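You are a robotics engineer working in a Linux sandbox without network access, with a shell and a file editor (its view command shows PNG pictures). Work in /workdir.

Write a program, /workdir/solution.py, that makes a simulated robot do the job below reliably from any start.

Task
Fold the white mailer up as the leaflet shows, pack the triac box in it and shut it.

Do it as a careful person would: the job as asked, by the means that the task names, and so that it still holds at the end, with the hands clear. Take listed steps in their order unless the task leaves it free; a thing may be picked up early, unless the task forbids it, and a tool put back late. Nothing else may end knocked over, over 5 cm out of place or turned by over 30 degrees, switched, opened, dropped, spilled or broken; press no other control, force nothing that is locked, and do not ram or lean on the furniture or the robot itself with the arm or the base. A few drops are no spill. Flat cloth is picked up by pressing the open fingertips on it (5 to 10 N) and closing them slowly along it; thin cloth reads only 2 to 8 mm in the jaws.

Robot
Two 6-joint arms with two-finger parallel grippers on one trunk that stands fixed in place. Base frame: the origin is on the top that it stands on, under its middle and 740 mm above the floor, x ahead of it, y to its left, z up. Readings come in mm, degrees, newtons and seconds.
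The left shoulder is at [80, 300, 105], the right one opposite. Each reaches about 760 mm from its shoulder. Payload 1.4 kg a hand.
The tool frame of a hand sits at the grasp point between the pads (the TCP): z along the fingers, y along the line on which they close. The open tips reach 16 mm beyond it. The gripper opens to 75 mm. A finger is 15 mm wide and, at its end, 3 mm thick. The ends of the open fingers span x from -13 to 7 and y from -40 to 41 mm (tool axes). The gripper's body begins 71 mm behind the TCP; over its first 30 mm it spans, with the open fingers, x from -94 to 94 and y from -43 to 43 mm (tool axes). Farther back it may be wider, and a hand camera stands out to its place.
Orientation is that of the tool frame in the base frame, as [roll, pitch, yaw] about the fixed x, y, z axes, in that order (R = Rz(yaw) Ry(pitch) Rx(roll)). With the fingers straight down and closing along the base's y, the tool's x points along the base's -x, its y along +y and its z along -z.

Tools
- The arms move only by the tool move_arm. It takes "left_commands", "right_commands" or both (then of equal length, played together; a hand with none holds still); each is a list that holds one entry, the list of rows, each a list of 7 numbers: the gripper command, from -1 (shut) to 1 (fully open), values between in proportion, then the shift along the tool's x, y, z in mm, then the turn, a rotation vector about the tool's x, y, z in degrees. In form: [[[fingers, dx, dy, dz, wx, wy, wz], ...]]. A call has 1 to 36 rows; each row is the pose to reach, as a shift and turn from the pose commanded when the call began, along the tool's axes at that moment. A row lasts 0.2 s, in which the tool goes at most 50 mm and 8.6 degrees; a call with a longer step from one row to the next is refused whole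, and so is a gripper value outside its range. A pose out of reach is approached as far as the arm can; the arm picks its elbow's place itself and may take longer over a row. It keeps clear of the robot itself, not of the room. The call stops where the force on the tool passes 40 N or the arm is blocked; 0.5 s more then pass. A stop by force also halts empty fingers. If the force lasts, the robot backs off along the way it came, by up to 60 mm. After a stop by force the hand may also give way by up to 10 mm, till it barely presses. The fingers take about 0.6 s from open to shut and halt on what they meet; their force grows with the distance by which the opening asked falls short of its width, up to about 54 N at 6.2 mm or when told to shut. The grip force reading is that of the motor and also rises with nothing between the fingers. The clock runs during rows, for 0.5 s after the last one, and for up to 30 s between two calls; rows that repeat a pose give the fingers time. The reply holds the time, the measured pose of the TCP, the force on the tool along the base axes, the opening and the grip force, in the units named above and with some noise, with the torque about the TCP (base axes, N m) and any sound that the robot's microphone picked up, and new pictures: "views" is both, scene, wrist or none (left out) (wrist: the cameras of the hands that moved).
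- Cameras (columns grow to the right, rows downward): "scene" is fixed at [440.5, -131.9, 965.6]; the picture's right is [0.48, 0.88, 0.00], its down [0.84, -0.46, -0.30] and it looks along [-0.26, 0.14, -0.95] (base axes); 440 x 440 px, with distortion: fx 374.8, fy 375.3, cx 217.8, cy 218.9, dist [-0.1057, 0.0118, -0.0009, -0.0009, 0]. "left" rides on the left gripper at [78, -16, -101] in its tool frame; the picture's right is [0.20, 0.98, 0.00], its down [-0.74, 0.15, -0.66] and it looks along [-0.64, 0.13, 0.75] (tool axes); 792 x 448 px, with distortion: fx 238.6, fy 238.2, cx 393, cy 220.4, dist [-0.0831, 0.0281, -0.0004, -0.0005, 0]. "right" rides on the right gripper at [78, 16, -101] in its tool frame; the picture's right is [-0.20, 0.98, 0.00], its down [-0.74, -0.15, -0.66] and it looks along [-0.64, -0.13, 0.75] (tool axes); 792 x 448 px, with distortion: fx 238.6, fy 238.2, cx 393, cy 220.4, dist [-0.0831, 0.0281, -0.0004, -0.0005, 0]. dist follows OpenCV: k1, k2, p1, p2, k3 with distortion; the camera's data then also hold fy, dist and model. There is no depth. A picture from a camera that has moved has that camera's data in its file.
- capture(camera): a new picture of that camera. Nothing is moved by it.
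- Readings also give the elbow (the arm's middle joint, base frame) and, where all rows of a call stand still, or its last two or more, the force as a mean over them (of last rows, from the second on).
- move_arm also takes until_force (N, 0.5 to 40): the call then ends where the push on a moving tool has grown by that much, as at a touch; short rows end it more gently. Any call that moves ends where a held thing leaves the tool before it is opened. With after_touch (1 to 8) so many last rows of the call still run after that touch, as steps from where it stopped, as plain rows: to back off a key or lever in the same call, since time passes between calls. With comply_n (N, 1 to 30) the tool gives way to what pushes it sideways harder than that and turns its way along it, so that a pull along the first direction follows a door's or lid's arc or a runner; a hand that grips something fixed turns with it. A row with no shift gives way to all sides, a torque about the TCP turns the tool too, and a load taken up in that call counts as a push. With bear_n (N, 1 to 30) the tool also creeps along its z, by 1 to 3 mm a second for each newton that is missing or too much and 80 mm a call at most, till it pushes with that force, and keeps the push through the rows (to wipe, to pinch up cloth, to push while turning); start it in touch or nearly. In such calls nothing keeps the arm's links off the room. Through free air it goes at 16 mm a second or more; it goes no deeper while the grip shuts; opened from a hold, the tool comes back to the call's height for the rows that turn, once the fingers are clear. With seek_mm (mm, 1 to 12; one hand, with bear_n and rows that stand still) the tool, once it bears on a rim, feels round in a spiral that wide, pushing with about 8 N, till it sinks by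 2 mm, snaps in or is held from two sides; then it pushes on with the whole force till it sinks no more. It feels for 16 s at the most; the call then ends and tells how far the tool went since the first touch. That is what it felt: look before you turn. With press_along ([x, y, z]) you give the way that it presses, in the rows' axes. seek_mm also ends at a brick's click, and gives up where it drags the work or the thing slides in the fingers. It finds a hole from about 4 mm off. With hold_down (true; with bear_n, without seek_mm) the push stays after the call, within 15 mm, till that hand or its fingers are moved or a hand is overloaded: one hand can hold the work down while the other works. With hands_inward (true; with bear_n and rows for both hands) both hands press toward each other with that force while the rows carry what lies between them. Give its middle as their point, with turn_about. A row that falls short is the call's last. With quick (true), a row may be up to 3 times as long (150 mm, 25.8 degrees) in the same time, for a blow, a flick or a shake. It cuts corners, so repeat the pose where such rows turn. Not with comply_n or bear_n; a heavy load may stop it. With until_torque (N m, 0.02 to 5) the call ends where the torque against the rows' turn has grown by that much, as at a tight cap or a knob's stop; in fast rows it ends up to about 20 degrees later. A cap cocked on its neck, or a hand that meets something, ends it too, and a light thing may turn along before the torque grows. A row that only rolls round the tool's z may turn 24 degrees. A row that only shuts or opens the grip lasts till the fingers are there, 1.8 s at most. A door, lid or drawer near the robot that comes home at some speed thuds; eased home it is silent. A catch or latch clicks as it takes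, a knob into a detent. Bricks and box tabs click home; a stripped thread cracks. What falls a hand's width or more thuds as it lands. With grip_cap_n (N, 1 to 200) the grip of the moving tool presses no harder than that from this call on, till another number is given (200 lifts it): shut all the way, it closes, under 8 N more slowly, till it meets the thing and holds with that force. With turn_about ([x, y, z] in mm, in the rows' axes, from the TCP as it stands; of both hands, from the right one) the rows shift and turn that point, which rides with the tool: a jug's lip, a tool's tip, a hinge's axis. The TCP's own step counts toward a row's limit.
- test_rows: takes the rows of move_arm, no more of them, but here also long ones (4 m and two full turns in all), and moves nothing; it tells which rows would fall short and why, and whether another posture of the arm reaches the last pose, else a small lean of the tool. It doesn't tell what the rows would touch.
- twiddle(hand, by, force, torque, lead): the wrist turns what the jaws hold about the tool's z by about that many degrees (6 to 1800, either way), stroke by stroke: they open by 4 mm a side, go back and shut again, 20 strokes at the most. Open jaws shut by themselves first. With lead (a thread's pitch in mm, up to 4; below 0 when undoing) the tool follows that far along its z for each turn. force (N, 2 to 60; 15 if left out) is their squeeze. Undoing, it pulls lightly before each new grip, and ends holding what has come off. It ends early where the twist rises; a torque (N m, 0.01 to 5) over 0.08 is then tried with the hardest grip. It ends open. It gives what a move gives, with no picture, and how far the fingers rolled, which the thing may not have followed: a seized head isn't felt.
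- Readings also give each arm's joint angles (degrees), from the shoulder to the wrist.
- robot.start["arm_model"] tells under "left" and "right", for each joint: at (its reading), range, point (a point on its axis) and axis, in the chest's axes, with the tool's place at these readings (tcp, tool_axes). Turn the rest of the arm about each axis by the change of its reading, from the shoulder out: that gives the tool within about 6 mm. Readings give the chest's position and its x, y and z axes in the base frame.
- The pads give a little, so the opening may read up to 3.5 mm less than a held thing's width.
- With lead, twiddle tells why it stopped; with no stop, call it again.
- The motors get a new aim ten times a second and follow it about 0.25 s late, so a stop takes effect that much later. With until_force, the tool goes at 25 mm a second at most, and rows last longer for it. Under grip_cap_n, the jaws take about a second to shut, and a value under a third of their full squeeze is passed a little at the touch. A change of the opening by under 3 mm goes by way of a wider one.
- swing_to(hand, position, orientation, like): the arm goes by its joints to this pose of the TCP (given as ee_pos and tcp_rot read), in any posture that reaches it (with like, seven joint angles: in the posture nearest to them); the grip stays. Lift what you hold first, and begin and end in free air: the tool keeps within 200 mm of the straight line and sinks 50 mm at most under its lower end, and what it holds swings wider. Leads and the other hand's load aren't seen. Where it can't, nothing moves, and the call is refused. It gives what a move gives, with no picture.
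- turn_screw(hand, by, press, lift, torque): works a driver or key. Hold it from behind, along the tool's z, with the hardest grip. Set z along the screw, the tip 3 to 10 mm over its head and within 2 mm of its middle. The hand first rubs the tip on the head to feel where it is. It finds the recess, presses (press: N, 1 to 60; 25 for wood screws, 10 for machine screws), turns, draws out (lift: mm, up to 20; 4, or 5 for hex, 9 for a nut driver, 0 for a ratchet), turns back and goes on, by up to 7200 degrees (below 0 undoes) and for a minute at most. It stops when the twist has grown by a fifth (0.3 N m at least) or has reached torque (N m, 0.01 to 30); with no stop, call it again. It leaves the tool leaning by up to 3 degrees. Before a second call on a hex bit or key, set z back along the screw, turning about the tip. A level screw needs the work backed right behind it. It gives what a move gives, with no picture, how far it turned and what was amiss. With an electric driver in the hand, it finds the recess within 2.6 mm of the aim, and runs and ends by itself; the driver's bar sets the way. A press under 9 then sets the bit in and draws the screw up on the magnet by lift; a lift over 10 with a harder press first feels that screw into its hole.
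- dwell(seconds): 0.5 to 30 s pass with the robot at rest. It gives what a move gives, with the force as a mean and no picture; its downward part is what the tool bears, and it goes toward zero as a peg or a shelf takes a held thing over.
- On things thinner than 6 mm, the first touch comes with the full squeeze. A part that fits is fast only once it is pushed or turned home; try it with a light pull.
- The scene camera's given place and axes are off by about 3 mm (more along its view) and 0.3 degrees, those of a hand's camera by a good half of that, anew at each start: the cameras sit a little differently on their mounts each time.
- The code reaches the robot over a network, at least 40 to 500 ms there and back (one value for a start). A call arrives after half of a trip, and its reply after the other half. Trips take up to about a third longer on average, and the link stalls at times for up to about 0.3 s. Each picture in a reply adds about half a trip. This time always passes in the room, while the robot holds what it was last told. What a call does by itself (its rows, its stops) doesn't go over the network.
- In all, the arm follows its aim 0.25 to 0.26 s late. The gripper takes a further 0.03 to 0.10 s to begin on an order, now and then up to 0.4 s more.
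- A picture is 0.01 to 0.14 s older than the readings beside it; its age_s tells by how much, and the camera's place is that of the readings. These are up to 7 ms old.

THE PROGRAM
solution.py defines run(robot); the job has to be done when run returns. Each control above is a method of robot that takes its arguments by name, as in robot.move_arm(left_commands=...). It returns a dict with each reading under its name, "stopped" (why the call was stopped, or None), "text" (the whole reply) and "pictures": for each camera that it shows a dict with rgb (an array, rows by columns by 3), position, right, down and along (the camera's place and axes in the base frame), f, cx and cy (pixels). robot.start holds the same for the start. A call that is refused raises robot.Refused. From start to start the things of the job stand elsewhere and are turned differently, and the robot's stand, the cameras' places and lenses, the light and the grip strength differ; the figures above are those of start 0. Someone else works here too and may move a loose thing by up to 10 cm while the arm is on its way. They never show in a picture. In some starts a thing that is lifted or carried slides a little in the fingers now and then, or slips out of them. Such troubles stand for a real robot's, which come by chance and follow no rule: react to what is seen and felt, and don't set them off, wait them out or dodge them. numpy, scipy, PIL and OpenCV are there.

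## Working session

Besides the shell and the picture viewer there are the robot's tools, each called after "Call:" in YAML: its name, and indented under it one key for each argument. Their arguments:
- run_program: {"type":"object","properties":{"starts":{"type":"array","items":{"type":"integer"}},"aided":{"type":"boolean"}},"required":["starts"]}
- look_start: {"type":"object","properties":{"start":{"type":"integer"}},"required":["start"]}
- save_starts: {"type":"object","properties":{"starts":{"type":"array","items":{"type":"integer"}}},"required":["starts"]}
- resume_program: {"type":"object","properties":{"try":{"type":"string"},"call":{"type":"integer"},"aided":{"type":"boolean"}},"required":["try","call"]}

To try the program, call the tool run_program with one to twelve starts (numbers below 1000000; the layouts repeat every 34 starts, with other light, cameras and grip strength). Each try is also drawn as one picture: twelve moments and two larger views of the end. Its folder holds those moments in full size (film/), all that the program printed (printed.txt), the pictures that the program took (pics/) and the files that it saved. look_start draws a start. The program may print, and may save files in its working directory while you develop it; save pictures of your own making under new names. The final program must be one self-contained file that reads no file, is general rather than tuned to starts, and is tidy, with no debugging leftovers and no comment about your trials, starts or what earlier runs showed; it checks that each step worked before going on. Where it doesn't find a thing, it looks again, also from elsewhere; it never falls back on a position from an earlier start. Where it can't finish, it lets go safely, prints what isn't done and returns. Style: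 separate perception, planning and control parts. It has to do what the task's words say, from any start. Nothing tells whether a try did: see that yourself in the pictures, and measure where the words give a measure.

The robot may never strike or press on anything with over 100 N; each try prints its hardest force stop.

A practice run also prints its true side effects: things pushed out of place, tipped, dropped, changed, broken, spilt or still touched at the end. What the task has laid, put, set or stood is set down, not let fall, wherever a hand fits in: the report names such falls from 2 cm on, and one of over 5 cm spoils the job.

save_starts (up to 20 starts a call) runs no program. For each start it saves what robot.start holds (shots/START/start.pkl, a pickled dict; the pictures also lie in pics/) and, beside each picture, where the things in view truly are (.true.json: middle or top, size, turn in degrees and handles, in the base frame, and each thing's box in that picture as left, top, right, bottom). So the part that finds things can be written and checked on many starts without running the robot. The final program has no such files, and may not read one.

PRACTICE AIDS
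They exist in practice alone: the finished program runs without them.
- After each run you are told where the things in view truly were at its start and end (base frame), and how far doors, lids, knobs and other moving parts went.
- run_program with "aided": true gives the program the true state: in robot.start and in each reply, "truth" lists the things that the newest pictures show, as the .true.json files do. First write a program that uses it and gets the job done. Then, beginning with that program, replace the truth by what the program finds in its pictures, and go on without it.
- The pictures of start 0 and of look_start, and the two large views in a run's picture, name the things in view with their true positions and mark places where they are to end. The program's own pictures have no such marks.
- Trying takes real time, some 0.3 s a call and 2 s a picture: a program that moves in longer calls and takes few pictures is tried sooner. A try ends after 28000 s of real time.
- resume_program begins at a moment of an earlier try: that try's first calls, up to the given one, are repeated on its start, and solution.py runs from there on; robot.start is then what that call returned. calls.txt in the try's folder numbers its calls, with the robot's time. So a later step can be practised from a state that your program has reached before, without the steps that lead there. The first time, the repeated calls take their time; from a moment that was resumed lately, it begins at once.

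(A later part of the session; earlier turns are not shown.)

View /workdir/runs/057_start125/film.png

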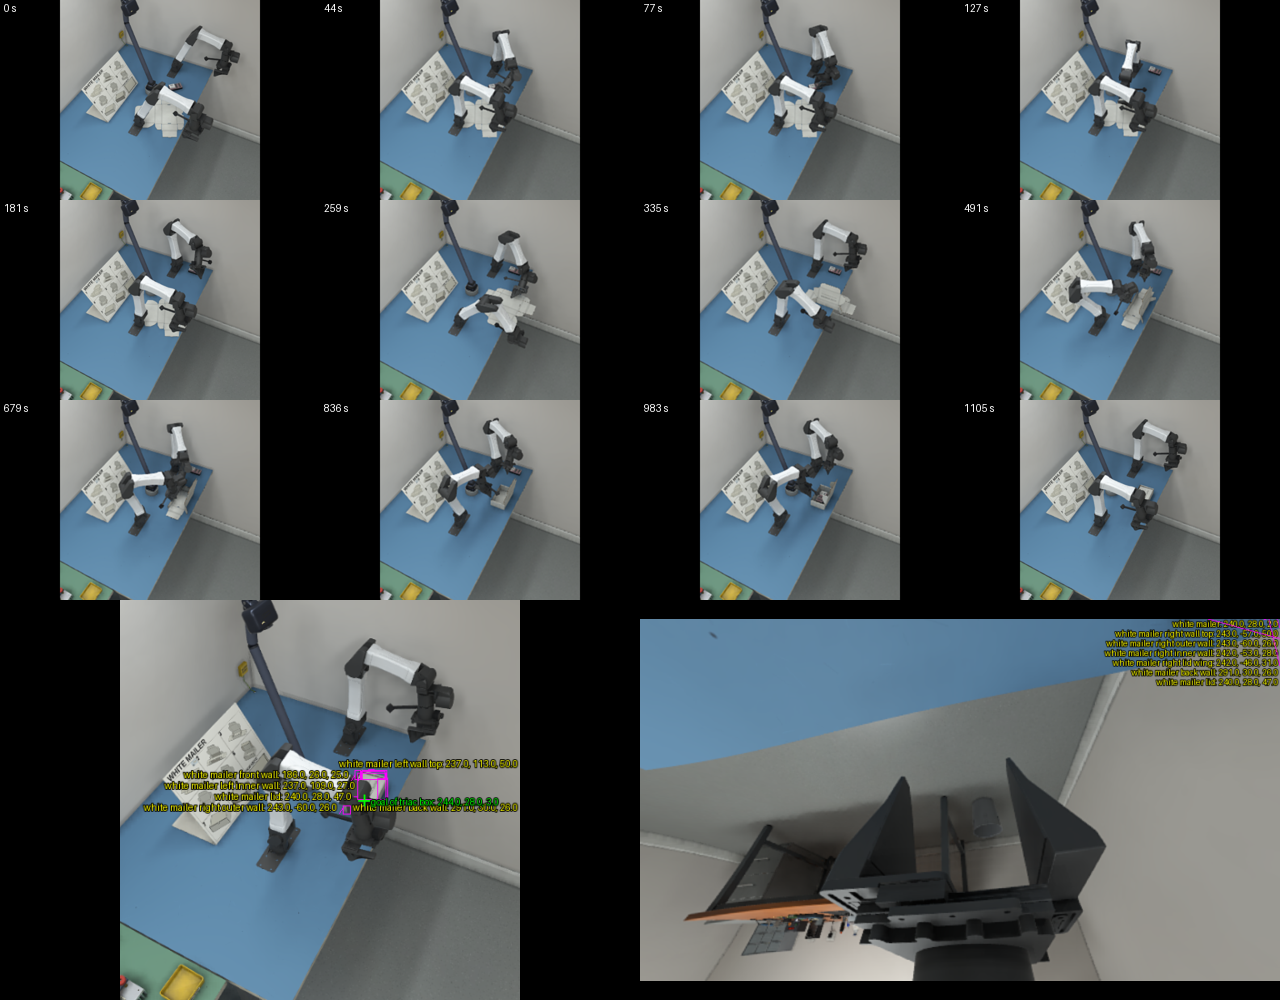

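```bash
cd /workdir && cat src/p1_geometry.py src/p4_control.py
```

```text
"""Fold the white mailer up, pack the triac box in it and shut it.

The parts are geometry, perception, planning, control and the job itself.
Lengths are in mm, angles in degrees and forces in N.
"""
import re
from collections import namedtuple
from contextlib import suppress
from functools import lru_cache

import cv2
import numpy as np
from scipy.ndimage import gaussian_filter1d, maximum_filter1d
from scipy.sparse.csgraph import dijkstra
from scipy.spatial.transform import Rotation

# ======================================================================================
# Geometry: poses, the robot's shape and the mailer's pattern
# ======================================================================================

LEFT, RIGHT = -1, 1
SIDES = (LEFT, RIGHT)
HAND = {LEFT: "left", RIGHT: "right"}
X, Y, Z = np.eye(3)


def unit(vector):
    return np.asarray(vector, float) / np.linalg.norm(vector)


def cos_sin(angle):
    return np.cos(np.radians(angle)), np.sin(np.radians(angle))


def wrapped(angle):
    return (angle + 180) % 360 - 180


def turned(vector):
    """The rotation matrix of a rotation vector."""
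    return cv2.Rodrigues(np.radians(np.asarray(vector, float)))[0]


def pose(rotation, place):
    result = np.eye(4)
    result[:3, :3], result[:3, 3] = rotation, place
    return result


def invert(frame):
    return pose(frame[:3, :3].T, -frame[:3, :3].T @ frame[:3, 3])


def apply(frame, points):
    return np.asarray(points, float) @ frame[:3, :3].T + frame[:3, 3]


def about(axis, point, angle):
    rotation = turned(np.asarray(axis) * angle)
    return pose(rotation, point - rotation @ point)


def on_table(x, y, yaw):
    return pose(turned(Z * yaw), (x, y, 0))


def turn_between(start, end):
    return Rotation.from_matrix(start[:3, :3].T @ end[:3, :3]).as_rotvec(degrees=True)


def blend(start, end, share):
    rotation = start[:3, :3] @ turned(share * turn_between(start, end))
    return pose(rotation, start[:3, 3] + share * (end[:3, 3] - start[:3, 3]))


def block(xs, ys, zs):
    return np.array([(x, y, z) for x in xs for y in ys for z in zs], float)


def cylinder(start, end, radius):
    along = unit(np.subtract(end, start))
    across = radius * unit(np.cross(along, (0.3, 0.5, 0.8)))
    ring = np.array([turned(along * angle) @ across for angle in range(0, 360, 45)])
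    return np.r_[ring + start, ring + end]


def filled(corners):
    """The corners of a convex part, and points on the lines between them."""
    first, second = np.triu_indices(len(corners), 1)
    return np.linspace(corners[first], corners[second], 5).reshape(-1, 3)


def inside(polygon, points):
    (x0, y0), (x1, y1) = polygon.T, np.roll(polygon, -1, 0).T
    x, y = points[:, :1], points[:, 1:2]
    crosses = ((y0 > y) != (y1 > y)) & (x < x0 + (x1 - x0) * (y - y0) / (y1 - y0 + 1e-9))
    return crosses.sum(1) % 2 == 1


# ---- The arms -------------------------------------------------------------------------

JOINT_POINTS = np.array([(60, 0, 64), (80, 0, 105), (80, 0, 369),
                         (325, 0, 429), (399, 0, 429), (434, 0, 429)], float)
JOINT_REST = np.array([0, 0, 90, 0, 90, 0.0])
JOINT_LOW = np.array([-148, -88, 2, -88, 2, -118.0])
JOINT_HIGH = np.array([173, 118, 175, 88, 178, 118.0])
JOINT_LEVERS = np.array([5, 5, 4, 2.7, 2.7, 1.6])                  # about how far a degree moves the hand
SERVO_GIVE = np.degrees(1 / np.array([80, 80, 80, 10, 10, 10.0]))  # degrees per N m, shown by the readings
GEAR_GIVE = np.array([0.06, 0.06, 0.06, 1, 1, 1])                  # degrees per N m, not shown by them
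HAND_WEIGHT = 11.0
HAND_CENTRE = np.array([-30, 0, -110.0])
TIP = np.array([0, 0, 16.0])
HAND_CAMERA = {side: pose(turned(11.6 * side * Z) @ turned(-41 * Y) @ turned(90 * Z), (78, 16 * side, -101))
               for side in SIDES}
FULLY_OPEN = 75.0
FINGER_SECTIONS = ((16, -7, 2.3), (-5, -25, 6), (-25, -42, 11.5), (-36, -58, 17), (-45, -93, 22), (-54, -93, 25))
POST = (((0, 0, 0), (0, 0, 35), 52), ((0, 0, 35), (0, 0, 75), 38), ((0, 0, 75), (-170, 0, 700), 22))
BASE_PLATE = block((25, 95), (200, 400), (0, 12))
BASE_ZONE = ((15, 190, 0), (100, 410, 55))  # the robot keeps its hand out of this space round the arm's foot

HAND_BOXES = (((-45, -45, -45), (7, 45, 16)), ((-94, -45, -300), (10, 45, -45)), ((10, -45, -150), (120, 45, -75)))

Posture = namedtuple("Posture", "tool points axes motor")
Obstacle = namedtuple("Obstacle", "frame low high")


def posture(side, joints):
    """The tool's pose, a point and the axis of each joint, and the far end of the wrist's motor."""
    shift = -300 * side * Y
    frame, points, axes = np.eye(4), [], []
    for point, axis, angle in zip(JOINT_POINTS + shift, (side * Z, Y, Y, Y, -side * Z, side * X),
                                  joints - JOINT_REST):
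        points.append(apply(frame, point))
        axes.append(frame[:3, :3] @ axis)
        frame = frame @ about(axis, point, angle)
    tool = frame @ pose(turned(90 * Y), shift + (565.3, 0, 385))
    return Posture(tool, np.array(points), np.array(axes), points[4] - 100 * side * axes[4])


def joints_for(side, tool):
    """The joint angles that give the tool this pose, with the elbow up."""
    wrist = apply(tool, (-44, 0, -166.3)) - (60, -300 * side, 105)
    yaw = np.degrees(np.arctan2(wrist[1], wrist[0]))
    local = turned(-yaw * Z) @ tool[:3, :3]
    swing = np.degrees(np.arcsin(np.clip(local[1, 2], -1, 1)))
    pitch = (np.degrees(np.arctan2(-local[2, 2], local[0, 2])) + 90) % 360 - 90
    jaws = (turned(pitch * Y) @ turned(swing * Z)).T @ local[:, 1]
    out = np.hypot(*wrist[:2]) - 20 - 74 * cos_sin(pitch)[0]
    up = wrist[2] + 74 * cos_sin(pitch)[1]
    upper, fore = 264, np.hypot(245, 60)
    bend = np.arccos(np.clip((out ** 2 + up ** 2 - upper ** 2 - fore ** 2) / (2 * upper * fore), -1, 1))
    shoulder = np.degrees(np.arctan2(out, up) - np.arctan2(fore * np.sin(bend), upper + fore * np.cos(bend)))
    elbow = np.degrees(bend + np.arctan2(60, 245))
    return np.array([side * yaw, shoulder, elbow, pitch + 90 - shoulder - elbow, 90 - side * swing,
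                     side * np.degrees(np.arctan2(jaws[2], jaws[1]))])


def joint_torques(arm, point, force):
    """What a force at a point of the tool makes of torque at the joints, in N m."""
    return np.cross(arm.axes, apply(arm.tool, point) - arm.points) @ force / 1000


def sag(side, joints):
    """How far the gears give under the weight of the hand."""
    return GEAR_GIVE * joint_torques(posture(side, joints), HAND_CENTRE, -HAND_WEIGHT * Z)


def hand_parts(side, width):
    """Convex parts of the fingers and the gripper's body, then of the camera, in the tool's axes."""
    fingers = [np.concatenate([block((back, 6.5), (sign * width / 2, sign * (width / 2 + thick)), (z,))
                               for z, back, thick in pair])
               for sign in SIDES for pair in zip(FINGER_SECTIONS, FINGER_SECTIONS[1:])]
    body = [block((-94, 10), (-43, 43), (-51, -80)), cylinder((-44, 0, -80), (-44, 0, -195), 35)]
    camera = [cylinder((74, 16 * side, -97), (98, 21 * side, -125), 22),
              cylinder((-15, 0, -125), (90, 16 * side, -122), 8)]
    return fingers + body, camera


def hand_points(side):
    """Points all over the hand, its fingers shut and half open."""
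    points = np.concatenate([filled(part) for width in (0, 45) for part in sum(hand_parts(side, width), [])])
    return points[np.unique(np.round(points / 22), axis=0, return_index=True)[1]]


HAND_POINTS = {side: hand_points(side) for side in SIDES}


def arm_links(arm):
    """The links as (start, end, radius), from the table to the wrist's motor."""
    points = [arm.points[0] * (1, 1, 0), *arm.points[1:5], arm.motor]
    return list(zip(points, points[1:], (48, 42, 40, 36, 32)))


def outer_points(side, arm):
    """Points all over the hand and the wrist."""
    rings = 32 * np.array([arm.axes[3], np.cross(arm.axes[3], arm.axes[4])])
    wrist = np.linspace(arm.points[4], arm.motor, 3)[1:, None] + np.r_[rings, -rings]
    return np.r_[apply(arm.tool, HAND_POINTS[side]), wrist.reshape(-1, 3)]


# ---- The mailer -----------------------------------------------------------------------
# Its frame lies under the middle of its floor, with x along the length and y toward the lid.

CARD = 3.0
HALF_LENGTH, HALF_WIDTH, WALL_HEIGHT = 88.1, 51.5, 51.0
EAR_HINGE, WING_HINGE, LID_HINGE, FLAP_HINGE = 85.0, 76.7, 99.6, 199.0
SLOT = 81.75
LOCKED_SIDE = (89.5, 82, 98)  # outer wall, wall top and inner wall with the tab in its slot
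TRIAC_SIZE = (100.0, 52.0, 28.0)

Panel = namedtuple("Panel", "parent hinge axis outline")


def panel(parent, hinge, axis, outline):
    return Panel(parent, np.array([*hinge, CARD / 2]), np.asarray(axis, float), np.array(outline, float))


def both_halves(points):
    return points + [(-x, y) for x, y in reversed(points)]


EAR = np.array([(85, 54.5), (129.5, 54.5), (132.5, 57.5), (132.5, 81.5), (108, 96.6), (85, 97.2)])
MIDDLE_PANELS = {
    "floor": panel(None, (0, 0), X, both_halves([(HALF_LENGTH, -HALF_WIDTH), (HALF_LENGTH, HALF_WIDTH)])),
    "front": panel("floor", (0, -HALF_WIDTH), -X,
                   both_halves([(3.4, -89.5), (8.9, -93.5), (11, -100), (85, -100), (85, -HALF_WIDTH)])),
    "back": panel("floor", (0, HALF_WIDTH), X, both_halves([(85, HALF_WIDTH), (85, LID_HINGE)])),
    "lid": panel("back", (0, LID_HINGE), X, both_halves([(WING_HINGE, LID_HINGE), (WING_HINGE, FLAP_HINGE)])),
    "flap": panel("lid", (0, FLAP_HINGE), X,
                  both_halves([(72.5, FLAP_HINGE), (72.5, 223), (70, 232), (64, 239), (55, 241.5)])),
}
SIDE_PANELS = {
    "front ear": panel("front", (EAR_HINGE, 0), -Y, EAR * (1, -1)),
    "back ear": panel("back", (EAR_HINGE, 0), -Y, EAR),
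    "outer wall": panel("floor", (HALF_LENGTH, 0), -Y,
                        [(HALF_LENGTH, -52.8), (136.2, -52.8), (136.2, 52.8), (HALF_LENGTH, 52.8)]),
    "wall top": panel("outer wall", (136.2, 0), -Y, [(136.2, -48), (143.2, -48), (143.2, 48), (136.2, 48)]),
    "inner wall": panel("wall top", (143.2, 0), -Y, [(143.2, -48), (189.5, -45.5), (189.5, 45.5), (143.2, 48)]),
    "wing": panel("lid", (WING_HINGE, 0), -Y,
                  [(WING_HINGE, 102.5), (82, 103), (90, 106.7), (97.5, 112.6), (104.3, 120.5), (110.3, 130.3),
                   (116.3, 144), (116.3, 178.5), (WING_HINGE, 193.3)]),
}
RIGHT_HALF = {**MIDDLE_PANELS, **SIDE_PANELS}


def own(side, name):
    """The full name of a panel on this side."""
    return f"{HAND[side]} {name}" if name in SIDE_PANELS else name


PANELS = {own(side, name): Panel(own(side, p.parent), p.hinge * (side, 1, 1), p.axis * (1, side, 1),
                                 p.outline * (side, 1))
          for side in SIDES for name, p in RIGHT_HALF.items()}
NAMES = list(PANELS)
HINGES = NAMES[1:]


def panel_poses(angles, panels=PANELS):
    """The pose of each panel in the mailer's frame, for the given angles of its hinges."""
    poses = {}
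    for name, p in panels.items():
        poses[name] = poses[p.parent] @ about(p.axis, p.hinge, angles.get(name, 0)) if p.parent else np.eye(4)
    return poses


def rides_on(name, hinge):
    return name is not None and (name == hinge or rides_on(PANELS[name].parent, hinge))


def rim_samples(spacing=4):
    """Points round all panels: (panel's number, point, direction, outward normal, whether the card is cut)."""
    samples = []
    for number, p in enumerate(PANELS.values()):
        for start, end in zip(p.outline, np.roll(p.outline, -1, 0)):
            count = max(1, round(np.linalg.norm(end - start) / spacing))
            points = start + np.outer((np.arange(count) + 0.5) / count, end - start)
            along = unit(end - start)
            outward = np.array([along[1], -along[0]])
            if inside(p.outline, points + 0.2 * outward).all():
                outward = -outward
            joined = np.any([inside(other.outline, points + 0.3 * outward) for other in PANELS.values()], 0)
            samples += [(number, (*point, 0), (*along, 0), (*outward, 0), not hinge)
                        for point, hinge in zip(points, joined)]
    return [np.array(column) for column in zip(*samples)]


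RIM = rim_samples()
RIDES = np.array([[rides_on(name, hinge) for hinge in HINGES] for name in NAMES])


# ======================================================================================
# Control: soft arms that are told where to rest and how hard to push
# ======================================================================================

class Setback(Exception):
    """A step did not go as it should."""


class OutOfReach(Setback):
    """The arm could not follow a row."""


class Arms:
    """Turns targets into the rows of move_arm, allowing for the joints' errors and their give."""

    def __init__(self, robot, tracker):
        self.robot, self.tracker, self.reply = robot, tracker, robot.start
        self.command = {side: self.told(side) for side in SIDES}
        self.opening = {side: min(self.width(side), FULLY_OPEN) for side in SIDES}
        self.adrift, self.clicks = set(), 0

    def told(self, side):
        turn = Rotation.from_euler("xyz", self.reply[HAND[side] + "_tcp_rot"], degrees=True)
        return pose(turn.as_matrix(), self.reply[HAND[side] + "_ee_pos"])

    def width(self, side):
        return self.reply[HAND[side] + "_grip_width"]

    def joints(self, side):
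        """The joints as read, with what the gears give under the hand's weight and its push."""
        read = joints_for(side, self.told(side))
        return read + sag(side, read) - (joints_for(side, self.command[side]) - read) * GEAR_GIVE / SERVO_GIVE

    def tool(self, side):
        return posture(side, self.joints(side) + self.tracker.joint_error(side)).tool

    def motor_joints(self, side, target):
        """The joints to ask for, so that the hand rests at the target and pushes with its force."""
        joints = joints_for(side, target.tool)
        push = joint_torques(posture(side, joints), target.tip, target.force)
        return joints - self.tracker.joint_error(side) - sag(side, joints) + push * (SERVO_GIVE + GEAR_GIVE)

    def move(self, side, targets, **options):
        """Go through the targets in straight lines."""
        way, width = [], self.opening[side]
        for target in targets:
            width = width if target.width is None else target.width
            way.append((posture(side, self.motor_joints(side, target)).tool, width))
        self.play(side, way, **options)

    def glide(self, side, target):
        """Go to a target through free air by the joints."""
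        start, end = joints_for(side, self.command[side]), self.motor_joints(side, target)
        count = int(np.abs(end - start).max() / 6) + 2
        widths = np.linspace(self.opening[side], self.opening[side] if target.width is None else target.width, count)
        way = [(posture(side, joints).tool, width) for joints, width in zip(np.linspace(start, end, count), widths)]
        try:
            self.play(side, way[1:], step=45, turn=8.3, hold=2)
        except OutOfReach:
            self.swing(side, way[-1][0])
            self.grip(side, widths[-1])
        if side in self.adrift:
            with suppress(self.robot.Refused):
                self.swing(side, self.command[side])

    def swing(self, side, tool):
        """Let the robot find its way to a pose; this also makes its commanded pose the one that is kept here."""
        angles = Rotation.from_matrix(tool[:3, :3]).as_euler("xyz", degrees=True)
        self.reply = self.robot.swing_to(hand=HAND[side], position=tool[:3, 3].tolist(), orientation=angles.tolist(),
                                         like=list(self.reply[HAND[side] + "_joint angles"]))
        self.command[side] = tool
        self.adrift.discard(side)

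    def grip(self, side, width, **options):
        self.play(side, [(self.command[side], width)], hold=3, **options)

    def relax(self, side):
        """Stop pushing."""
        self.play(side, [(self.told(side), self.opening[side])])

    def wait(self, seconds):
        self.reply = self.robot.dwell(seconds=seconds)

    def play(self, side, way, step=20, turn=7, hold=0, carrying=False, slips=5, **options):
        """Send (pose, opening) pairs as rows of at most so many mm and degrees; hold repeats the last.

        Card that slips from between the fingers stops both hands; unless it was being carried, they go on.
        """
        rows, (last, last_width) = [], (self.command[side], self.opening[side])
        for tool, width in way:
            length = max(np.linalg.norm(tool[:3, 3] - last[:3, 3]) / step, np.linalg.norm(turn_between(last, tool)) / turn)
            shares = np.linspace(0, 1, int(length) + 2)[1:]
            rows += [(blend(last, tool, share), last_width + share * (width - last_width)) for share in shares]
            last, last_width = tool, width
        rows += rows[-1:] * hold
        other = self.command[-side], self.opening[-side]
        for first in range(0, len(rows), 36):
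            stopped = self.send(side, rows[first:first + 36], options)
            if stopped:
                slip = re.search(rf"row (\d+).*{HAND[side]}.*held thing", stopped)
                if carrying or not slip or not slips:
                    raise Setback(stopped)
                self.play(-side, [other], step=12, carrying=True)
                return self.play(side, rows[first + int(slip[1]) - 1:], step, turn, slips=slips - 1, **options)

    def send(self, side, rows, options):
        start = self.command[side]
        commands = [[float(np.clip(2 * width / FULLY_OPEN - 1, -1, 1)), *apply(invert(start), tool[:3, 3]).tolist(),
                     *turn_between(start, tool).tolist()] for tool, width in rows]
        self.reply = self.robot.move_arm(**{HAND[side] + "_commands": [commands]}, **options)
        self.command[side], self.opening[side] = rows[-1]
        self.clicks += len(re.findall(r"heard.*click", self.reply["text"]))
        stopped = self.reply["stopped"]
        short = re.search(r"out of reach.*?row (\d+).*?(?:short by ([\d.]+) mm.*)?$", self.reply["text"], re.MULTILINE)
        if stopped:
            self.command, self.adrift = {halted: self.told(halted) for halted in SIDES}, set(SIDES)
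        elif short:
            (reached, _), (asked, self.opening[side]) = ([(start, 0)] + rows)[int(short[1]) - 1:][:2]
            length = np.linalg.norm(asked[:3, 3] - reached[:3, 3]) + 1e-9
            self.command[side] = blend(asked, reached, min(float(short[2] or 0) / length, 1))
            self.adrift.add(side)
            raise OutOfReach(short[0])
        return stopped

    def view(self, camera):
        picture = self.robot.capture(camera=CAMERA[camera])["pictures"][CAMERA[camera]]
        joints = {side: self.joints(side) for side in SIDES}
        told = None
        if camera != SCENE:
            self.tracker.follow_arm(camera, joints[camera])
            told = self.told(camera)
        return self.tracker.view(camera, picture, told, joints, {side: self.width(side) for side in SIDES})
```

```bash
cd /workdir && sed -n 1,420p src/p5_job.py
```

```text
# ======================================================================================
# The job: the leaflet's steps, each checked and tried again where it did not work
# ======================================================================================

class Job:
    TRIES = 3

    def __init__(self, robot):
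        self.tracker = Tracker()
        self.arms = Arms(robot, self.tracker)
        self.quarter = 0      # the keys' frame is turned by this from the mailer's
        self.edge = None      # how far ahead the table ends
        self.triac = None     # where the triac box lies on the table, if that is known
        self.holder = None    # the hand that holds the front wall, with the frame and lean of its grip

    def steps(self):
        return [("find the mailer", self.find_mailer),
                ("make room for the mailer", self.park_triac),
                ("slide the mailer to the table's edge", self.slide_to_edge),
                ("raise the back wall", self.raise_back_wall),
                ("raise the front wall", self.raise_front_wall),
                ("fold the left ears in", lambda: self.fold_ears(LEFT)),
                ("fold the left side wall", lambda: self.fold_side(LEFT)),
                ("fold the right ears in", lambda: self.fold_ears(RIGHT)),
                ("fold the right side wall", lambda: self.fold_side(RIGHT)),
                ("pack the triac box", self.pack),
                ("bend the left wing", lambda: self.bend_wing(LEFT)),
                ("bend the right wing", lambda: self.bend_wing(RIGHT)),
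                ("bend the tuck flap", self.bend_flap),
                ("shut the lid", self.shut_lid)]

    def run(self):
        steps = self.steps()
        for number, (name, step) in enumerate(steps):
            if not self.attempt(name, step):
                print("Not done:", "; ".join(name for name, _ in steps[number:]))
                return
        print("The mailer is folded, packed and shut.")

    def attempt(self, name, step):
        for number in range(self.TRIES):
            try:
                if number:
                    self.tracker.loosen(15, 6, 6)
                    self.survey()
                step()
                return True
            except (Setback, self.arms.robot.Refused) as trouble:
                print(f"Setback at '{name}': {trouble}")
                self.let_go()
        return False

    # ---- Moving and looking

    def frame(self):
        x, y, yaw = self.tracker.place()
        return on_table(x, y, yaw + self.quarter)

    def angle(self, name, side=RIGHT):
        return self.tracker.angles()[own(side, name)]

    def angles(self, side):
        return {name: self.angle(name, side) for name in list(RIGHT_HALF)[1:]}

    def expect(self, side, name, angle, spread):
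        self.tracker.expect_fold(own(side, name), angle, spread)

    def measure(self, side, name):
        """The angle of a fold; unless it is known, this hand looks at it from one place after another."""
        name = own(side, name)
        if self.tracker.spreads()[name] > 2:
            seen = False
            for _ in self.tour(side, self.tracker.landmarks(name), 4):
                seen |= self.look(side)
                if self.tracker.spreads()[name] < 2:
                    break
            if not seen:
                raise Setback("the mailer is not where it should be")
        return self.tracker.angles()[name]

    def check(self, side, name, low, high):
        angle = self.measure(side, name)
        if not low <= angle <= high:
            raise Setback(f"the {own(side, name)} stands at {angle:.0f} degrees")

    def tip(self, side, tip=TIP):
        """Where a point of the hand is, in the terms of that hand's keys."""
        return apply(invert(self.frame()) @ self.arms.tool(side), np.multiply(tip, (1, side, 1))) * (side, 1, 1)

    def go(self, side, *keys, frame=None, **options):
        frame = self.frame() if frame is None else frame
        self.arms.move(side, [target_of(key, frame, side) for key in keys], **options)

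    def obstacles(self, side):
        return self.tracker.obstacles() + arm_obstacles(-side, self.arms.joints(-side) + self.tracker.joint_error(-side))

    def travel(self, side, target):
        """Glide to a target, round the mailer and the other hand."""
        for stop in detour(side, self.arms.joints(side), joints_for(side, target.tool), self.obstacles(side)) + [target]:
            self.arms.glide(side, stop)

    def tour(self, side, spots, count):
        """Bring the hand to one pose after another from which it sees the spots."""
        for target in view_targets(side, spots, count, self.obstacles(side)):
            self.travel(side, target)
            yield

    def rest(self, side):
        self.travel(side, rest_target(side))

    def look(self, camera, search=False):
        """Take a picture and bring the mailer's place and folds up to date; tells whether it was seen."""
        view = self.arms.view(camera)
        return (not search and self.tracker.update(view)) or self.tracker.update(view, search=True)

    def approach(self, side, key):
        """Glide to a key in free air and look from there; follow the mailer if it has moved."""
        for _ in range(3):
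            aim = target_of(key, self.frame(), side)
            self.travel(side, aim)
            if not self.look(side) and not self.look(SCENE):
                raise Setback("the mailer is not where it should be")
            if np.linalg.norm(target_of(key, self.frame(), side).tool[:3, 3] - aim.tool[:3, 3]) < 15:
                return

    def overlook(self, side, count=1):
        """Look at the mailer from above; tells whether it was seen."""
        return sum(self.look(side) for _ in self.tour(side, self.tracker.landmarks(), count)) > 0

    def locate(self):
        """Search the whole table for the mailer."""
        self.tracker.expect_place(self.tracker.place(), 300, 90)
        if self.look(SCENE, search=True):
            return
        for side in (RIGHT, LEFT):
            found = any(self.look(SCENE, search=True) or self.look(side, search=True)
                        for _ in self.tour(side, table_spots((80, 330), (50 * side, -330 * side)), 3))
            self.rest(side)
            if found:
                return
        raise Setback("the mailer is not to be seen")

    def survey(self, count=1):
        """Look at the mailer with each hand in turn, which also shows the errors of that arm."""
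        for side in sorted(SIDES, key=lambda side: side * self.tracker.place()[1]):
            if not self.overlook(side, count):
                self.locate()
                self.overlook(side, count)
            self.rest(side)

    def let_go(self):
        """Open what grips, draw both hands back along their fingers and bring them to rest."""
        self.holder = None
        for side in SIDES:
            try:
                self.arms.relax(side)
                self.arms.grip(side, min(self.arms.width(side) + 14, FULLY_OPEN), grip_cap_n=200)
                with suppress(OutOfReach):
                    self.arms.move(side, way_out(side, self.arms.joints(side), self.tracker.obstacles()))
                self.rest(side)
            except (Setback, self.arms.robot.Refused) as trouble:
                print(f"The {HAND[side]} hand could not be drawn back: {trouble}")

    # ---- Finding things and making room

    def find_mailer(self):
        self.locate()
        self.survey(4)

    def find_edge(self):
        for side in SIDES:
            for _ in self.tour(side, np.r_[table_spots((280, 400), (-120, 220)), self.tracker.landmarks()], 2):
                view = self.arms.view(side)
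                self.tracker.update(view)
                edge, length = table_edge(view, self.tracker.eye(view))
                if length > 100:
                    self.rest(side)
                    return edge
            self.rest(side)
        raise Setback("the table's edge is not to be seen")

    def see_triac(self, camera, guess, reach, least=0.45):
        view = self.arms.view(camera)
        eye = self.tracker.eye(view)
        view.hide(eye, self.tracker.solids(self.tracker.mailer()))
        view.table_end = self.edge - 4
        found = match_triac(view, eye, guess, reach)
        if found.score > least:
            self.triac = np.array(found[1:])
        return found.score > least

    def confirm_triac(self):
        side, (x, y, _) = self.triac_side(), self.triac
        spots = table_spots((x - 70, x + 70), (y - 70, y + 70))
        return any(self.see_triac(side, (x, y), 40, 0.38) for _ in self.tour(side, spots, 2))

    def find_triac(self):
        """Search with the scene camera, then with the hands; what is found gets a closer look."""
        if self.see_triac(SCENE, (170, 0), 620, 0.35) and self.confirm_triac():
            return
        for side in SIDES:
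            self.rest(-side)
            for y in (-190 * side, -460 * side):
                for _ in self.tour(side, table_spots((40, 300), (y - 140, y + 140)), 3):
                    if self.see_triac(side, (170, y), 220, 0.27) and self.triac_side() == side and self.confirm_triac():
                        return
        raise Setback("the triac box is not to be seen")

    def triac_side(self):
        return LEFT if self.triac[1] > 0 else RIGHT

    def parking_spot(self, side):
        return min(230, self.edge - 65), -350 * side

    def pick_triac(self, routes, leans):
        """Grip the triac box; gives the hand, its grasp and the places along the best route."""
        for _ in range(6):
            side, expected = self.triac_side(), self.triac
            grasp, places = triac_plan(side, expected, routes(side), leans)
            self.travel(side, triac_target(places[0], grasp, 75, grasp.opening))
            if not self.see_triac(side, expected[:2], 40):
                self.find_triac()
            elif np.linalg.norm(self.triac[:2] - expected[:2]) < 20 and abs(wrapped(2 * (self.triac[2] - expected[2]))) < 30:
                places[0] = (*self.triac[:2], places[0][2] + wrapped(2 * (self.triac[2] - places[0][2])) / 2)
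                if self.grip_triac(side, grasp, places[0]):
                    return side, grasp, places
        raise Setback("the triac box could not be gripped")

    def grip_triac(self, side, grasp, place):
        """Go down round the triac box and shut the jaws; tells whether it is in the hand."""
        try:
            self.arms.move(side, [triac_target(place, grasp, lift) for lift in (40, 0)], step=14, hold=1)
        except OutOfReach:
            if apply(self.arms.tool(side), TIP)[2] > TRIAC_SIZE[2] - 10:
                self.draw_triac_out(side, grasp, place)
                return False
        self.arms.grip(side, 0, grip_cap_n=20)
        if self.holds_triac(side):
            return True
        self.arms.grip(side, grasp.opening, grip_cap_n=200)
        self.arms.move(side, [triac_target(place, grasp, 75)])
        return False

    def draw_triac_out(self, side, grasp, place):
        """Slide the triac box forward, away from the arm's foot, with the fingertips pressed on its top."""
        goal, top = np.add(place, (90, 0, 0)), TRIAC_SIZE[2] - GRIP_HEIGHT
        self.arms.move(side, [triac_target(place, grasp, 75), triac_target(place, grasp, 70, 0)], hold=2)
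        self.arms.move(side, [triac_target(place, grasp, top + 8)], hold=1)
        pressing = [triac_target(spot, grasp, top)._replace(force=-5 * Z) for spot in (place, goal)]
        self.arms.move(side, pressing, step=8, hold=1)
        self.arms.move(side, [triac_target(goal, grasp, lift) for lift in (top + 5, 75)])
        self.triac = goal - (15, 0, 0)

    def holds_triac(self, side):
        return abs(self.arms.width(side) - TRIAC_SIZE[1] + 2) < 6

    def check_triac_held(self, side):
        if not self.holds_triac(side):
            raise Setback("the triac box is not in the hand")

    def park_triac(self):
        """Set the triac box aside if it lies where the mailer is to be worked on."""
        self.edge = self.edge or self.find_edge()
        self.find_triac()
        if abs(self.triac[1]) < 330:
            side, grasp, places = self.pick_triac(lambda side: [[(*self.parking_spot(side), yaw)] for yaw in (0, 180)],
                                                  (0, -10, -20, 15, 30))
            way = triac_way(side, places, grasp) + [triac_target(places[-1], grasp, -1)]
            self.arms.move(side, way, hold=1, carrying=True)
            self.check_triac_held(side)
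            self.arms.grip(side, FULLY_OPEN, grip_cap_n=200)
            self.triac = np.array(places[-1])
            self.arms.move(side, [triac_target(places[-1], grasp, 75)])
        self.rest(self.triac_side())

    def slide_to_edge(self):
        """Turn the blank so that one row of ears and a wing overhang the table, where fingers get under them."""
        goal = np.array([self.edge - 50, 38, 180])
        for miss in ((0, 0), (0, 0), (2, 2), (-2, -2), (2, -2), (-2, 2), (0, 0)):
            off = self.tracker.place() - goal
            if -7 < off[0] < 9 and abs(off[1]) < 15 and abs(wrapped(off[2])) < 4:
                return
            self.drag(goal, miss)
        raise Setback("the blank does not follow the finger")

    def drag(self, goal, miss):
        """Drag the blank toward the goal; the finger aims beside the slot by the miss that is allowed for."""
        plan = best_drag(self.tracker.place(), goal, self.edge)
        if plan is None:
            raise Setback("no slot of the blank is within reach")
        side = plan.side
        self.travel(side, plan.hover())
        seen = self.look(side)
        if seen and np.linalg.norm(self.tracker.place()[:2] - plan.start[:2]) < 15:
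            plan.start = self.tracker.place() + (*miss, 0)
            with suppress(OutOfReach):
                self.arms.move(side, plan.enter(), step=10, hold=1)
            self.arms.move(side, plan.way(), step=8, turn=4, hold=1)
            self.arms.move(side, [plan.target(plan.share, height) for height in (2, 40)], step=10)
            self.tracker.expect_place(plan.place(plan.share), 5, 3)
        if not self.overlook(side):
            self.locate()
        self.rest(side)

    # ---- Front and back wall

    def hold_floor(self, side, turn, x, y, force):
        self.go(side, Key(turn, (x, y, 30), width=0), Key(turn, (x, y, 8)), step=14)
        self.go(side, Key(turn, (x, y, 1), -force * Z), step=12, hold=1)

    def push_wall_over(self, wall):
        """Push a long wall far over, harder where it lags, with the fingertips kept below its rim."""
        start, extra, outward = self.angle(wall.name), 0, 0.4
        if start > 30:
            self.go(wall.side, wall_key(wall, start - 20), step=12)
        for angle in np.linspace(start, 140, int((140 - start) / 17) + 2):
            force = min(0.6 + 0.14 * (angle - start) + 1.2 * (start < 30), 6.1) + extra
            self.go(wall.side, wall_key(wall, angle, force, outward), step=8, hold=1)
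            reached, radius = wall_contact(self.tip(wall.side))
            extra = np.clip(extra + 0.12 * (angle - reached), -2, 5)
            outward = np.clip(outward + 0.12 * (wall.radius - radius), -1.5, 1.5)
        self.expect(wall.side, wall.name, 80, 15)
        self.go(wall.side, wall_press_key(wall, 138, 9), step=5, hold=1)

    def crease_wall(self, wall, extra):
        """Press the wall far over for a while, so that it springs back no farther than upright."""
        self.go(wall.side, wall_press_key(wall, 143, 0.7 * wall.press), step=5, hold=2)
        for force in wall.press + extra + np.array([0, 2, 4]):
            self.go(wall.side, wall_press_key(wall, 148, force), step=5, hold=3)
            if wall_contact(self.tip(wall.side))[0] > 145:
                break
        self.expect(wall.side, wall.name, 86, 15)
        for side in SIDES:
            self.expect(side, wall.name + " ear", -18, 12)
        self.arms.wait(20)
        self.go(wall.side, *(wall_key(wall, angle, inset=3) for angle in (140, 130, 110, 90, 75)))
        self.tracker.loosen(9, 4, 3)

    def lever_back_wall(self):
        self.approach(RIGHT, Key(across(57), (205, 98, 30), width=0))
        self.go(RIGHT, Key(across(57), (205, 98, -22)), Key(across(57), (172, 98, -22)), step=12, hold=1)
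        self.expect(RIGHT, "back", 50, 15)
        self.go(RIGHT, *(lid_lever_key(angle, 1.8) for angle in (10, 25, 42, 60, 76, 90, 105)), step=14, hold=10)
        self.go(RIGHT, *(lid_lever_key(angle, 0) for angle in (90, 70, 50, 38)), Key(across(62), (140, 60, 45)))
        self.tracker.loosen(1.5, 1.5, 3)
        self.look(LEFT)

    def raise_back_wall(self):
        self.quarter = 90
        if self.angle("back") < 20:
            self.slide_to_edge()
            self.survey(2)
        holding = across(49)
        for extra in (0, 2, 4):
            if self.measure(LEFT, "back") >= 82:
                break
            self.approach(LEFT, Key(holding, (30, 0, 50), width=0))
            self.hold_floor(LEFT, holding, 30, 0, 19)
            if self.angle("back") < 38:
                self.lever_back_wall()
            else:
                self.approach(RIGHT, Key(across(62), (170, 0, 30), width=0))
            self.go(RIGHT, Key(across(62), (105, 0, 26)))
            self.push_wall_over(BACK_WALL)
            self.go(LEFT, Key(holding, (30, 0, 6)), Key(holding, (30, 0, 12)))
            self.go(LEFT, Key(holding, (120, 0, 25)), Key(across(35), (170, 20, 50)), step=30)
            self.crease_wall(BACK_WALL, extra)
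            self.go(RIGHT, Key(across(57), (140, 0, 50)), Key(across(50), (190, 0, 70)))
        self.check(LEFT, "back", 78, 100)
        self.rest(LEFT)

    def raise_front_wall(self):
        self.quarter = 90
        holding, y = across(0, 25), FRONT_WALL.y
        for extra in (0, 2, 4):
            if self.measure(LEFT, "front") >= 83:
                break
            self.travel(LEFT, target_of(Key(across(40), (150, y, 70), width=0), self.frame(), LEFT))
            self.approach(RIGHT, Key(holding, (-20, -5, 65), width=0))
            self.hold_floor(RIGHT, holding, 0, -5, 22)
            self.approach(LEFT, Key(across(55), (122, y, 25), width=0))
            if self.angle("front") < 30:
                self.go(LEFT, Key(across(55), (120, y, -18)), Key(across(55), (90, y, -18)), step=12, hold=1)
            self.push_wall_over(FRONT_WALL)
            self.crease_wall(FRONT_WALL, extra)
            self.go(LEFT, Key(across(55), (110, y, 50)), Key(across(40), (150, y, 70)))
            self.go(RIGHT, Key(holding, (0, -5, 6)), Key(holding, (-10, -5, 75)))
        self.check(LEFT, "front", 81, 100)
        self.rest(LEFT)

    # ---- Holding and carrying the mailer by its front wall

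    def take(self, side, lean):
        self.approach(side, Key(along(lean), WALL_GRIP + 50 * Z, width=30))
        top = panel_point("front", self.angles(side), (WALL_GRIP[0], -HALF_WIDTH - 42, CARD / 2))[0]
        self.go(side, Key(along(lean), top + 15 * Z), Key(along(lean), WALL_GRIP), step=14, hold=1)
        self.arms.grip(side, 0, grip_cap_n=200)
        self.holder = side, self.frame(), lean
        self.tracker.loosen(2, 1.5, 2)
        if not 0.7 < self.arms.width(side) < 6:
            raise Setback("the front wall is not in the hand")

    def move_holder(self, lift=0, roll=0, press=0):
        side, frame, lean = self.holder
        self.go(side, Key(turned(roll * Y) @ along(lean), WALL_GRIP + lift * Z, -press * Z), frame=frame, step=10, hold=1)

    def carry(self, goal):
        side, start, lean = self.holder
        self.tracker.expect_place(goal, 4, 2.5)
        self.holder = side, on_table(*goal), lean
        self.arms.move(side, carry_way(side, lean, start, on_table(*goal)), step=12, hold=1, carrying=True)

    def release(self):
        side, frame, lean = self.holder
        self.move_holder()
        self.arms.grip(side, 20)
        self.go(side, Key(along(lean), WALL_GRIP + (5, 0, 50)), frame=frame)
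        self.holder = None
```

```bash
cd /workdir && sed -n 420,744p src/p5_job.py
```

```text
        self.holder = None
        self.tracker.loosen(2.5, 1.5, 2)
        self.stand_by(side)

    def bring_to(self, worker, shift, turn):
        """Carry the mailer to where this hand can work on it, unless it lies there within so much."""
        goal = work_place(self.edge, worker)
        for _ in range(4):
            off = self.tracker.place() - goal
            if np.linalg.norm(off[:2]) < shift and abs(wrapped(off[2])) < turn:
                return
            carrier, lean = best_carrier(self.frame(), on_table(*goal), -worker)
            self.take(carrier, lean)
            self.carry(goal)
            self.release()
            if carrier != worker:
                self.stand_by(worker)
        raise Setback("the mailer does not come along")

    def hold_for(self, worker):
        """Bring the mailer where this hand can work on its side, and hold it there with the other."""
        self.quarter = 0
        if self.holder and self.holder[0] == worker:
            self.release()
        if not self.holder:
            self.bring_to(worker, 14, 7)
            self.take(-worker, 40)
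            self.move_holder(press=8)

    def stand_by(self, side, width=0):
        self.approach(side, STAND_BY._replace(width=width))

    # ---- Ears and side walls

    def fold_ears(self, side):
        self.hold_for(side)
        for name in ("front ear", "back ear"):
            for top in (146, 156, 162):
                if self.measure(side, name) >= 80:
                    break
                self.fold_ear(side, name, top)
            self.check(side, name, 76, 110)
        if self.measure(side, "back") < 86:
            self.nudge_back_wall(side)

    def fold_ear(self, side, name, top):
        first = self.angle(name, side) - 25 if self.angle(name, side) > 30 else -50

        def beside():
            return ear_key(name, self.angles(side), min(first, 0), radius=65, gap=10)

        self.approach(side, moved(beside(), 15 * Z))
        angles = self.angles(side)
        self.go(side, beside(), ear_key(name, angles, first, radius=43, gap=10), step=15)
        self.expect(side, name, 85, 33)
        self.go(side, *(ear_key(name, angles, angle, 1.5 * (angle > -20)) for angle in np.linspace(first + 10, top, 11)),
                step=12, hold=1)
        self.arms.wait(12)
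        back = [ear_key(name, angles, angle, radius=38, gap=4.5) for angle in (140, 120, 90)]
        self.go(side, *back, moved(back[-1], (15, 0, 45)), step=15)
        self.tracker.loosen(1.5, 1.5, 2)
        self.stand_by(side)

    def nudge_back_wall(self, side):
        """Draw the lid forward by its wing, which sets the back wall upright."""
        self.stand_by(side)
        self.go(side, Key(along(50), (160, 40, 100)), *(Key(along(58), (x, 104, 108)) for x in (150, 98)), step=25)
        self.go(side, Key(along(58), (98, 42, 108)), step=10, hold=2)
        self.go(side, Key(along(58), (98, 70, 108)), Key(along(58), (150, 70, 108)), step=15)
        self.expect(side, "back", 88, 4)
        self.tracker.loosen(1.5, 1.5, 2)
        self.stand_by(side)

    def expect_side(self, side, angles, spreads):
        for name, angle, spread in zip(("outer wall", "wall top", "inner wall"), angles, spreads):
            self.expect(side, name, angle, spread)

    def fold_side(self, side):
        """Raise the outer wall and roll the inner wall over until its tab clicks into the slot."""
        if self.angle("outer wall", side) < 25:
            self.fold_ears(side)
        self.hold_for(side)
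        clicks = self.arms.clicks
        if self.measure(side, "outer wall") < 84:
            self.raise_side(side)
            self.roll_side_over(side)
            self.tracker.loosen(2, 1.5, 2)
            self.expect_side(side, *((LOCKED_SIDE, (4, 1, 1)) if self.arms.clicks > clicks else ((70, 65, 70), (15, 9, 9))))
            self.stand_by(side)
            self.check(side, "outer wall", 84, 98)
        self.expect_side(side, LOCKED_SIDE, (0, 0, 0))
        for ear in ("front ear", "back ear"):
            self.expect(side, ear, LOCKED_SIDE[0], 0)
        if self.arms.clicks == clicks:
            self.press_side_wall(side)
            self.leave_side_wall(side)

    def raise_side(self, side):
        outer, curl = self.angle("outer wall", side), self.angle("wall top", side) + self.angle("inner wall", side)
        if outer < 25:
            self.get_under_side(side)
        elif curl < 60:
            self.approach(side, side_lift_key(outer - 15, gap=20))
        else:
            self.approach(side, moved(side_hook_key(outer - 8), (28, 0, 30)))
            self.go(side, *(side_hook_key(angle) for angle in np.linspace(outer - 8, 85, 4)), step=12, hold=1)
            return
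        self.expect_side(side, (50, 10, 3), (12, 8, 8))
        for angle, top, width in ((16, 8, 0), (40, 8, 0), (62, 8, 0), (85, 8, 26), (91, 30, 54)):
            if angle > outer - 15:
                self.go(side, side_lift_key(angle, top, width), step=12, hold=1)

    def get_under_side(self, side):
        """The holder tips the mailer so that the fingertips get under the end of the side."""
        turn = side_lift_key(0).turn
        self.approach(side, Key(turn, (220, 0, 40), width=0))
        self.move_holder(lift=12, roll=4)
        self.go(side, Key(turn, (215, 0, 8)), Key(turn, (174, 0, 7)), step=12, hold=1)
        self.go(side, Key(turn, (174, 0, 16)))
        self.move_holder(lift=-1)
        self.move_holder(press=8)
        self.expect_side(side, (9, 5, 4), (4, 4, 4))
        self.tracker.loosen(3, 2, 1)
        self.look(side)

    def roll_side_over(self, side):
        """Roll the inner wall in, then pinch both walls, rock them to free the tab and press till it clicks."""
        for key in roll_over_keys():
            self.go(side, key, step=8, turn=5, hold=1)
            if np.linalg.norm(self.tip(side, key.tip) - key.place) > 16:
                raise Setback("the inner wall does not roll over")
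        self.expect_side(side, (55, 55, 55), (12, 9, 9))
        clicks = self.arms.clicks
        for rock, press in ((6, 16), (8, 16), (10, 18), (12, 20)):
            self.go(side, pinch_key(-8, 82, 21), hold=4, grip_cap_n=20)
            self.go(side, pinch_key(rock, 84, 22), turn=3, hold=2)
            self.go(side, pinch_key(0, 84.6, 22), turn=3, hold=2)
            if self.arms.width(side) < 12 and self.arms.clicks == clicks:
                with suppress(OutOfReach):
                    self.go(side, *(pinch_key(lean, 84.6, 18, press) for lean in (0, -5)),
                            step=4, turn=3, hold=2, grip_cap_n=12)
                self.go(side, pinch_key(-5, 84.6, 18))
            if self.arms.clicks > clicks:
                break
            self.go(side, pinch_key(-8, 79, 21, width=25), hold=2)
        self.arms.grip(side, 26, grip_cap_n=200)
        self.go(side, Key(across(10, 36), (90, -25, 80)), Key(across(15, 25), (130, -20, 100)))

    def press_side_wall(self, side):
        """Press on top of a side wall, clear of the lid's way."""
        self.stand_by(side)
        self.approach(side, moved(OVER_THE_WALL, (20, -6, 27)))
        self.go(side, OVER_THE_WALL, hold=1)
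        for force in (4, 16):
            self.go(side, moved(OVER_THE_WALL, -7 * Z, force=force * np.array([-0.2, 0, -1])), step=8, hold=1)

    def leave_side_wall(self, side):
        self.go(side, *(moved(OVER_THE_WALL, shift) for shift in (-5 * Z, 8 * Z, (70, 0, 50))), step=10)

    # ---- Packing

    def pack(self):
        if self.holder:
            self.release()
        self.bring_to(RIGHT, 25, 10)
        if self.triac is None and not self.feel_triac():
            self.find_triac()
        if self.triac is not None:
            self.put_triac_in()

    def feel_triac(self):
        """Tells whether the triac box lies in the mailer."""
        self.steady(RIGHT, along(22, 22))
        height = self.tip(RIGHT)[2]
        self.unsteady(RIGHT, along(22, 22))
        return abs(height - CARD - TRIAC_SIZE[2]) < 10

    def put_triac_in(self):
        for side in SIDES:
            self.rest(side)

        def routes(side):
            yaw = self.tracker.place()[2] + 90 - 90 * side
            beside = [(*apply(self.frame(), (x * side, y, 0))[:2], yaw) for x, y in ((235, -30), (200, -30))]
            return [[(*self.parking_spot(side), 180), *beside]]

        side, grasp, places = self.pick_triac(routes, (0, 8, 15, 30))
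        self.triac = None
        self.arms.move(side, triac_way(side, places, grasp), carrying=True)
        self.check_triac_held(side)
        way_in = [triac_key(grasp, place) for place in ((200, -30, 18), (185, -28, 84), (0, -20, 84), (0, -8, 58))]
        seated = triac_key(grasp, (0, -3, 12))
        self.go(side, *way_in, carrying=True)
        self.go(side, seated._replace(force=-3 * Z), step=12, hold=2, carrying=True)
        self.check_triac_held(side)
        off = self.tip(side) - seated.place
        if np.linalg.norm(off[:2]) > 12 or off[2] > 18:
            for key in (*way_in[::-1], moved(way_in[0], -10 * Z)):
                self.go(side, key, hold=2, carrying=True)
            raise Setback("the triac box does not go in")
        self.go(side, seated._replace(width=61), hold=3, grip_cap_n=200)
        self.go(side, *way_in[:1:-1], Key(seated.turn, (130, -25, 90)))
        self.tracker.loosen(2, 1, 1)

    # ---- Wings, flap and lid

    def steady(self, side, turn):
        """Keep the mailer in place by pressing on the triac box in it."""
        self.stand_by(side)
        self.go(side, OVER_THE_BOX, Key(turn, ON_THE_TRIAC + 9 * Z), step=25)
        self.go(side, Key(turn, ON_THE_TRIAC, -16 * Z), step=12, hold=1)

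    def unsteady(self, side, turn):
        self.go(side, Key(turn, ON_THE_TRIAC + 5 * Z), OVER_THE_BOX, STAND_BY, step=25)

    def get_ready(self, side):
        self.stand_by(side)
        self.bring_to(RIGHT, 25, 10)

    def bend_wing(self, side):
        self.get_ready(side)
        first = max(self.angle("wing", side) - 12, 0)
        self.steady(-side, along(22, 22))
        self.approach(side, moved(wing_key(self.angles(side), first, gap=12), (40, 0, 0)))
        angles = self.angles(side)
        self.go(side, wing_key(angles, first, gap=12), wing_key(angles, first, gap=3), step=15)
        self.expect(side, "wing", 98, 25)
        for pair, force in (((10, 25), 3.6), ((40, 55), 4.4), ((70, 85), 4.4), ((100, 115), 4.4)):
            if pair[0] > first:
                self.go(side, *(wing_key(angles, angle, force) for angle in pair), step=10, hold=1)
        self.go(side, wing_key(angles, 130, 3.5, 36), wing_key(angles, 145, 2, 26, radius=24), step=10, hold=1)
        self.go(side, wing_key(angles, 175, 0, 8, radius=24)._replace(width=0), hold=4, grip_cap_n=15)
        self.arms.wait(5)
        if self.arms.width(side) > CARD:
            self.expect(side, "wing", 101, 1.5)
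        back = [wing_key(angles, angle, 0, width, gap, radius)
                for angle, width, gap, radius in ((150, 26, 0, 24), (125, 34, 0, 19), (90, 40, 3, 15))]
        self.go(side, *back, step=10, grip_cap_n=200)
        self.go(side, moved(back[-1], (60, 0, 10)))
        self.tracker.loosen(2.5, 2, 3)
        self.expect(side, "back", BACK_SLACK, 2)
        self.unsteady(-side, along(22, 22))
        self.look(-side)
        self.stand_by(side, None)
        self.check(side, "wing", 85, 130)

    def bend_flap(self, top=112):
        self.get_ready(RIGHT)
        self.steady(LEFT, along(38, 24))
        self.go(RIGHT, Key(along(60, 10), (140, 50, 170), width=50))
        self.go(RIGHT, flap_key(self.angles(RIGHT), 0, top, 50, 45), hold=2)
        self.look(RIGHT)
        angles = self.angles(RIGHT)
        self.go(RIGHT, flap_key(angles, 0, top), step=15, hold=1)
        self.arms.grip(RIGHT, 0)
        if self.arms.width(RIGHT) < 0.7:
            raise Setback("the flap is not in the hand")
        self.expect(RIGHT, "flap", 61, 15)
        self.go(RIGHT, *(flap_key(angles, angle, top) for angle in np.linspace(0, top, 9)[1:]), hold=1)
        self.arms.wait(4)
        self.go(RIGHT, *(flap_key(angles, angle, top) for angle in np.linspace(top, 62, 4)[1:]))
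        self.go(RIGHT, flap_key(angles, 62, top, 24), hold=2)
        self.go(RIGHT, flap_key(angles, 62, top, back_off=50))
        self.tracker.loosen(5, 3, 3)
        self.expect(RIGHT, "lid", -4, 3)
        self.expect(RIGHT, "back", BACK_SLACK, 2)
        self.unsteady(LEFT, along(38, 24))
        self.look(LEFT)
        self.check(RIGHT, "flap", 45, 90)

    def shut_lid(self):
        if self.measure(RIGHT, "lid") < 79:
            self.bring_lid_down()
            self.check(RIGHT, "lid", 79, 100)
        for side in SIDES:
            self.rest(side)

    def bring_lid_down(self):
        self.get_ready(RIGHT)
        self.press_side_wall(LEFT)
        self.go(RIGHT, Key(along(45, 30), (110, 0, 200), width=TUCK_WIDTH))
        self.go(RIGHT, moved(tuck_key(self.angles(RIGHT), gap=12), (60, 0, 15)), hold=2)
        self.look(RIGHT)
        self.tuck(self.angles(RIGHT))
        self.press_lid()
        self.go(RIGHT, Key(along(40), (150, -20, 130)))
        self.leave_side_wall(LEFT)
        self.tracker.loosen(3, 2, 2)
        self.stand_by(RIGHT, None)

    def tuck(self, start):
        """Bring the lid down with the flap bent under, so that it passes inside the front wall."""
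        self.go(RIGHT, tuck_key(start, gap=12), hold=1)
        self.go(RIGHT, tuck_key({"back": BACK_STOP, "lid": start["lid"] + 5, "flap": start["flap"] + 5}, 40, 100),
                step=8, hold=1)
        self.expect(RIGHT, "back", 90, 2)
        self.expect(RIGHT, "flap", 72, 8)
        trim = np.zeros(2)
        for lid, flap in TUCK_WAY:
            if lid > start["lid"] + 5:
                key = tuck_key({"back": BACK_STOP, "lid": lid, "flap": flap}, 40 + 1.2 * (flap - 61), 130, trim=trim)
                self.expect(RIGHT, "lid", 0.8 * lid, 20)
                self.go(RIGHT, key, step=10, hold=1)
                off = about_lid_axis(self.tip(RIGHT, key.tip)) - about_lid_axis(key.place)
                if off[1] < -24:
                    raise Setback("the lid does not come down")
                trim = np.clip(trim + off * (0.25, -0.15), -2, (7, 2))

    def press_lid(self):
        """Let the flap go and press the lid home."""
        self.go(RIGHT, lid_key(74, 25, TUCK_WIDTH, 2.5), lid_key(76, 8, TUCK_WIDTH + 4, 2.5), lid_key(78, 0, 44, 3),
                step=8, turn=5, hold=1)
        self.go(RIGHT, lid_key(84, 0, 44, 4), lid_key(88, 0, 44, 7), step=8, hold=1)
        home = lid_key(88, 0, 44, 13)
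        self.go(RIGHT, home, step=8, hold=1)
        if self.tip(RIGHT, home.tip)[2] > home.place[2] + 10:
            raise Setback("the lid does not go home")
        self.arms.wait(10)
        self.expect(RIGHT, "lid", 88, 16)
        self.expect(RIGHT, "flap", 82, 8)
        self.go(RIGHT, lid_key(88, 0, 44, 0), moved(lid_key(88, 0, 44, 0), 30 * Z), step=10)


def run(robot):
    Job(robot).run()
```

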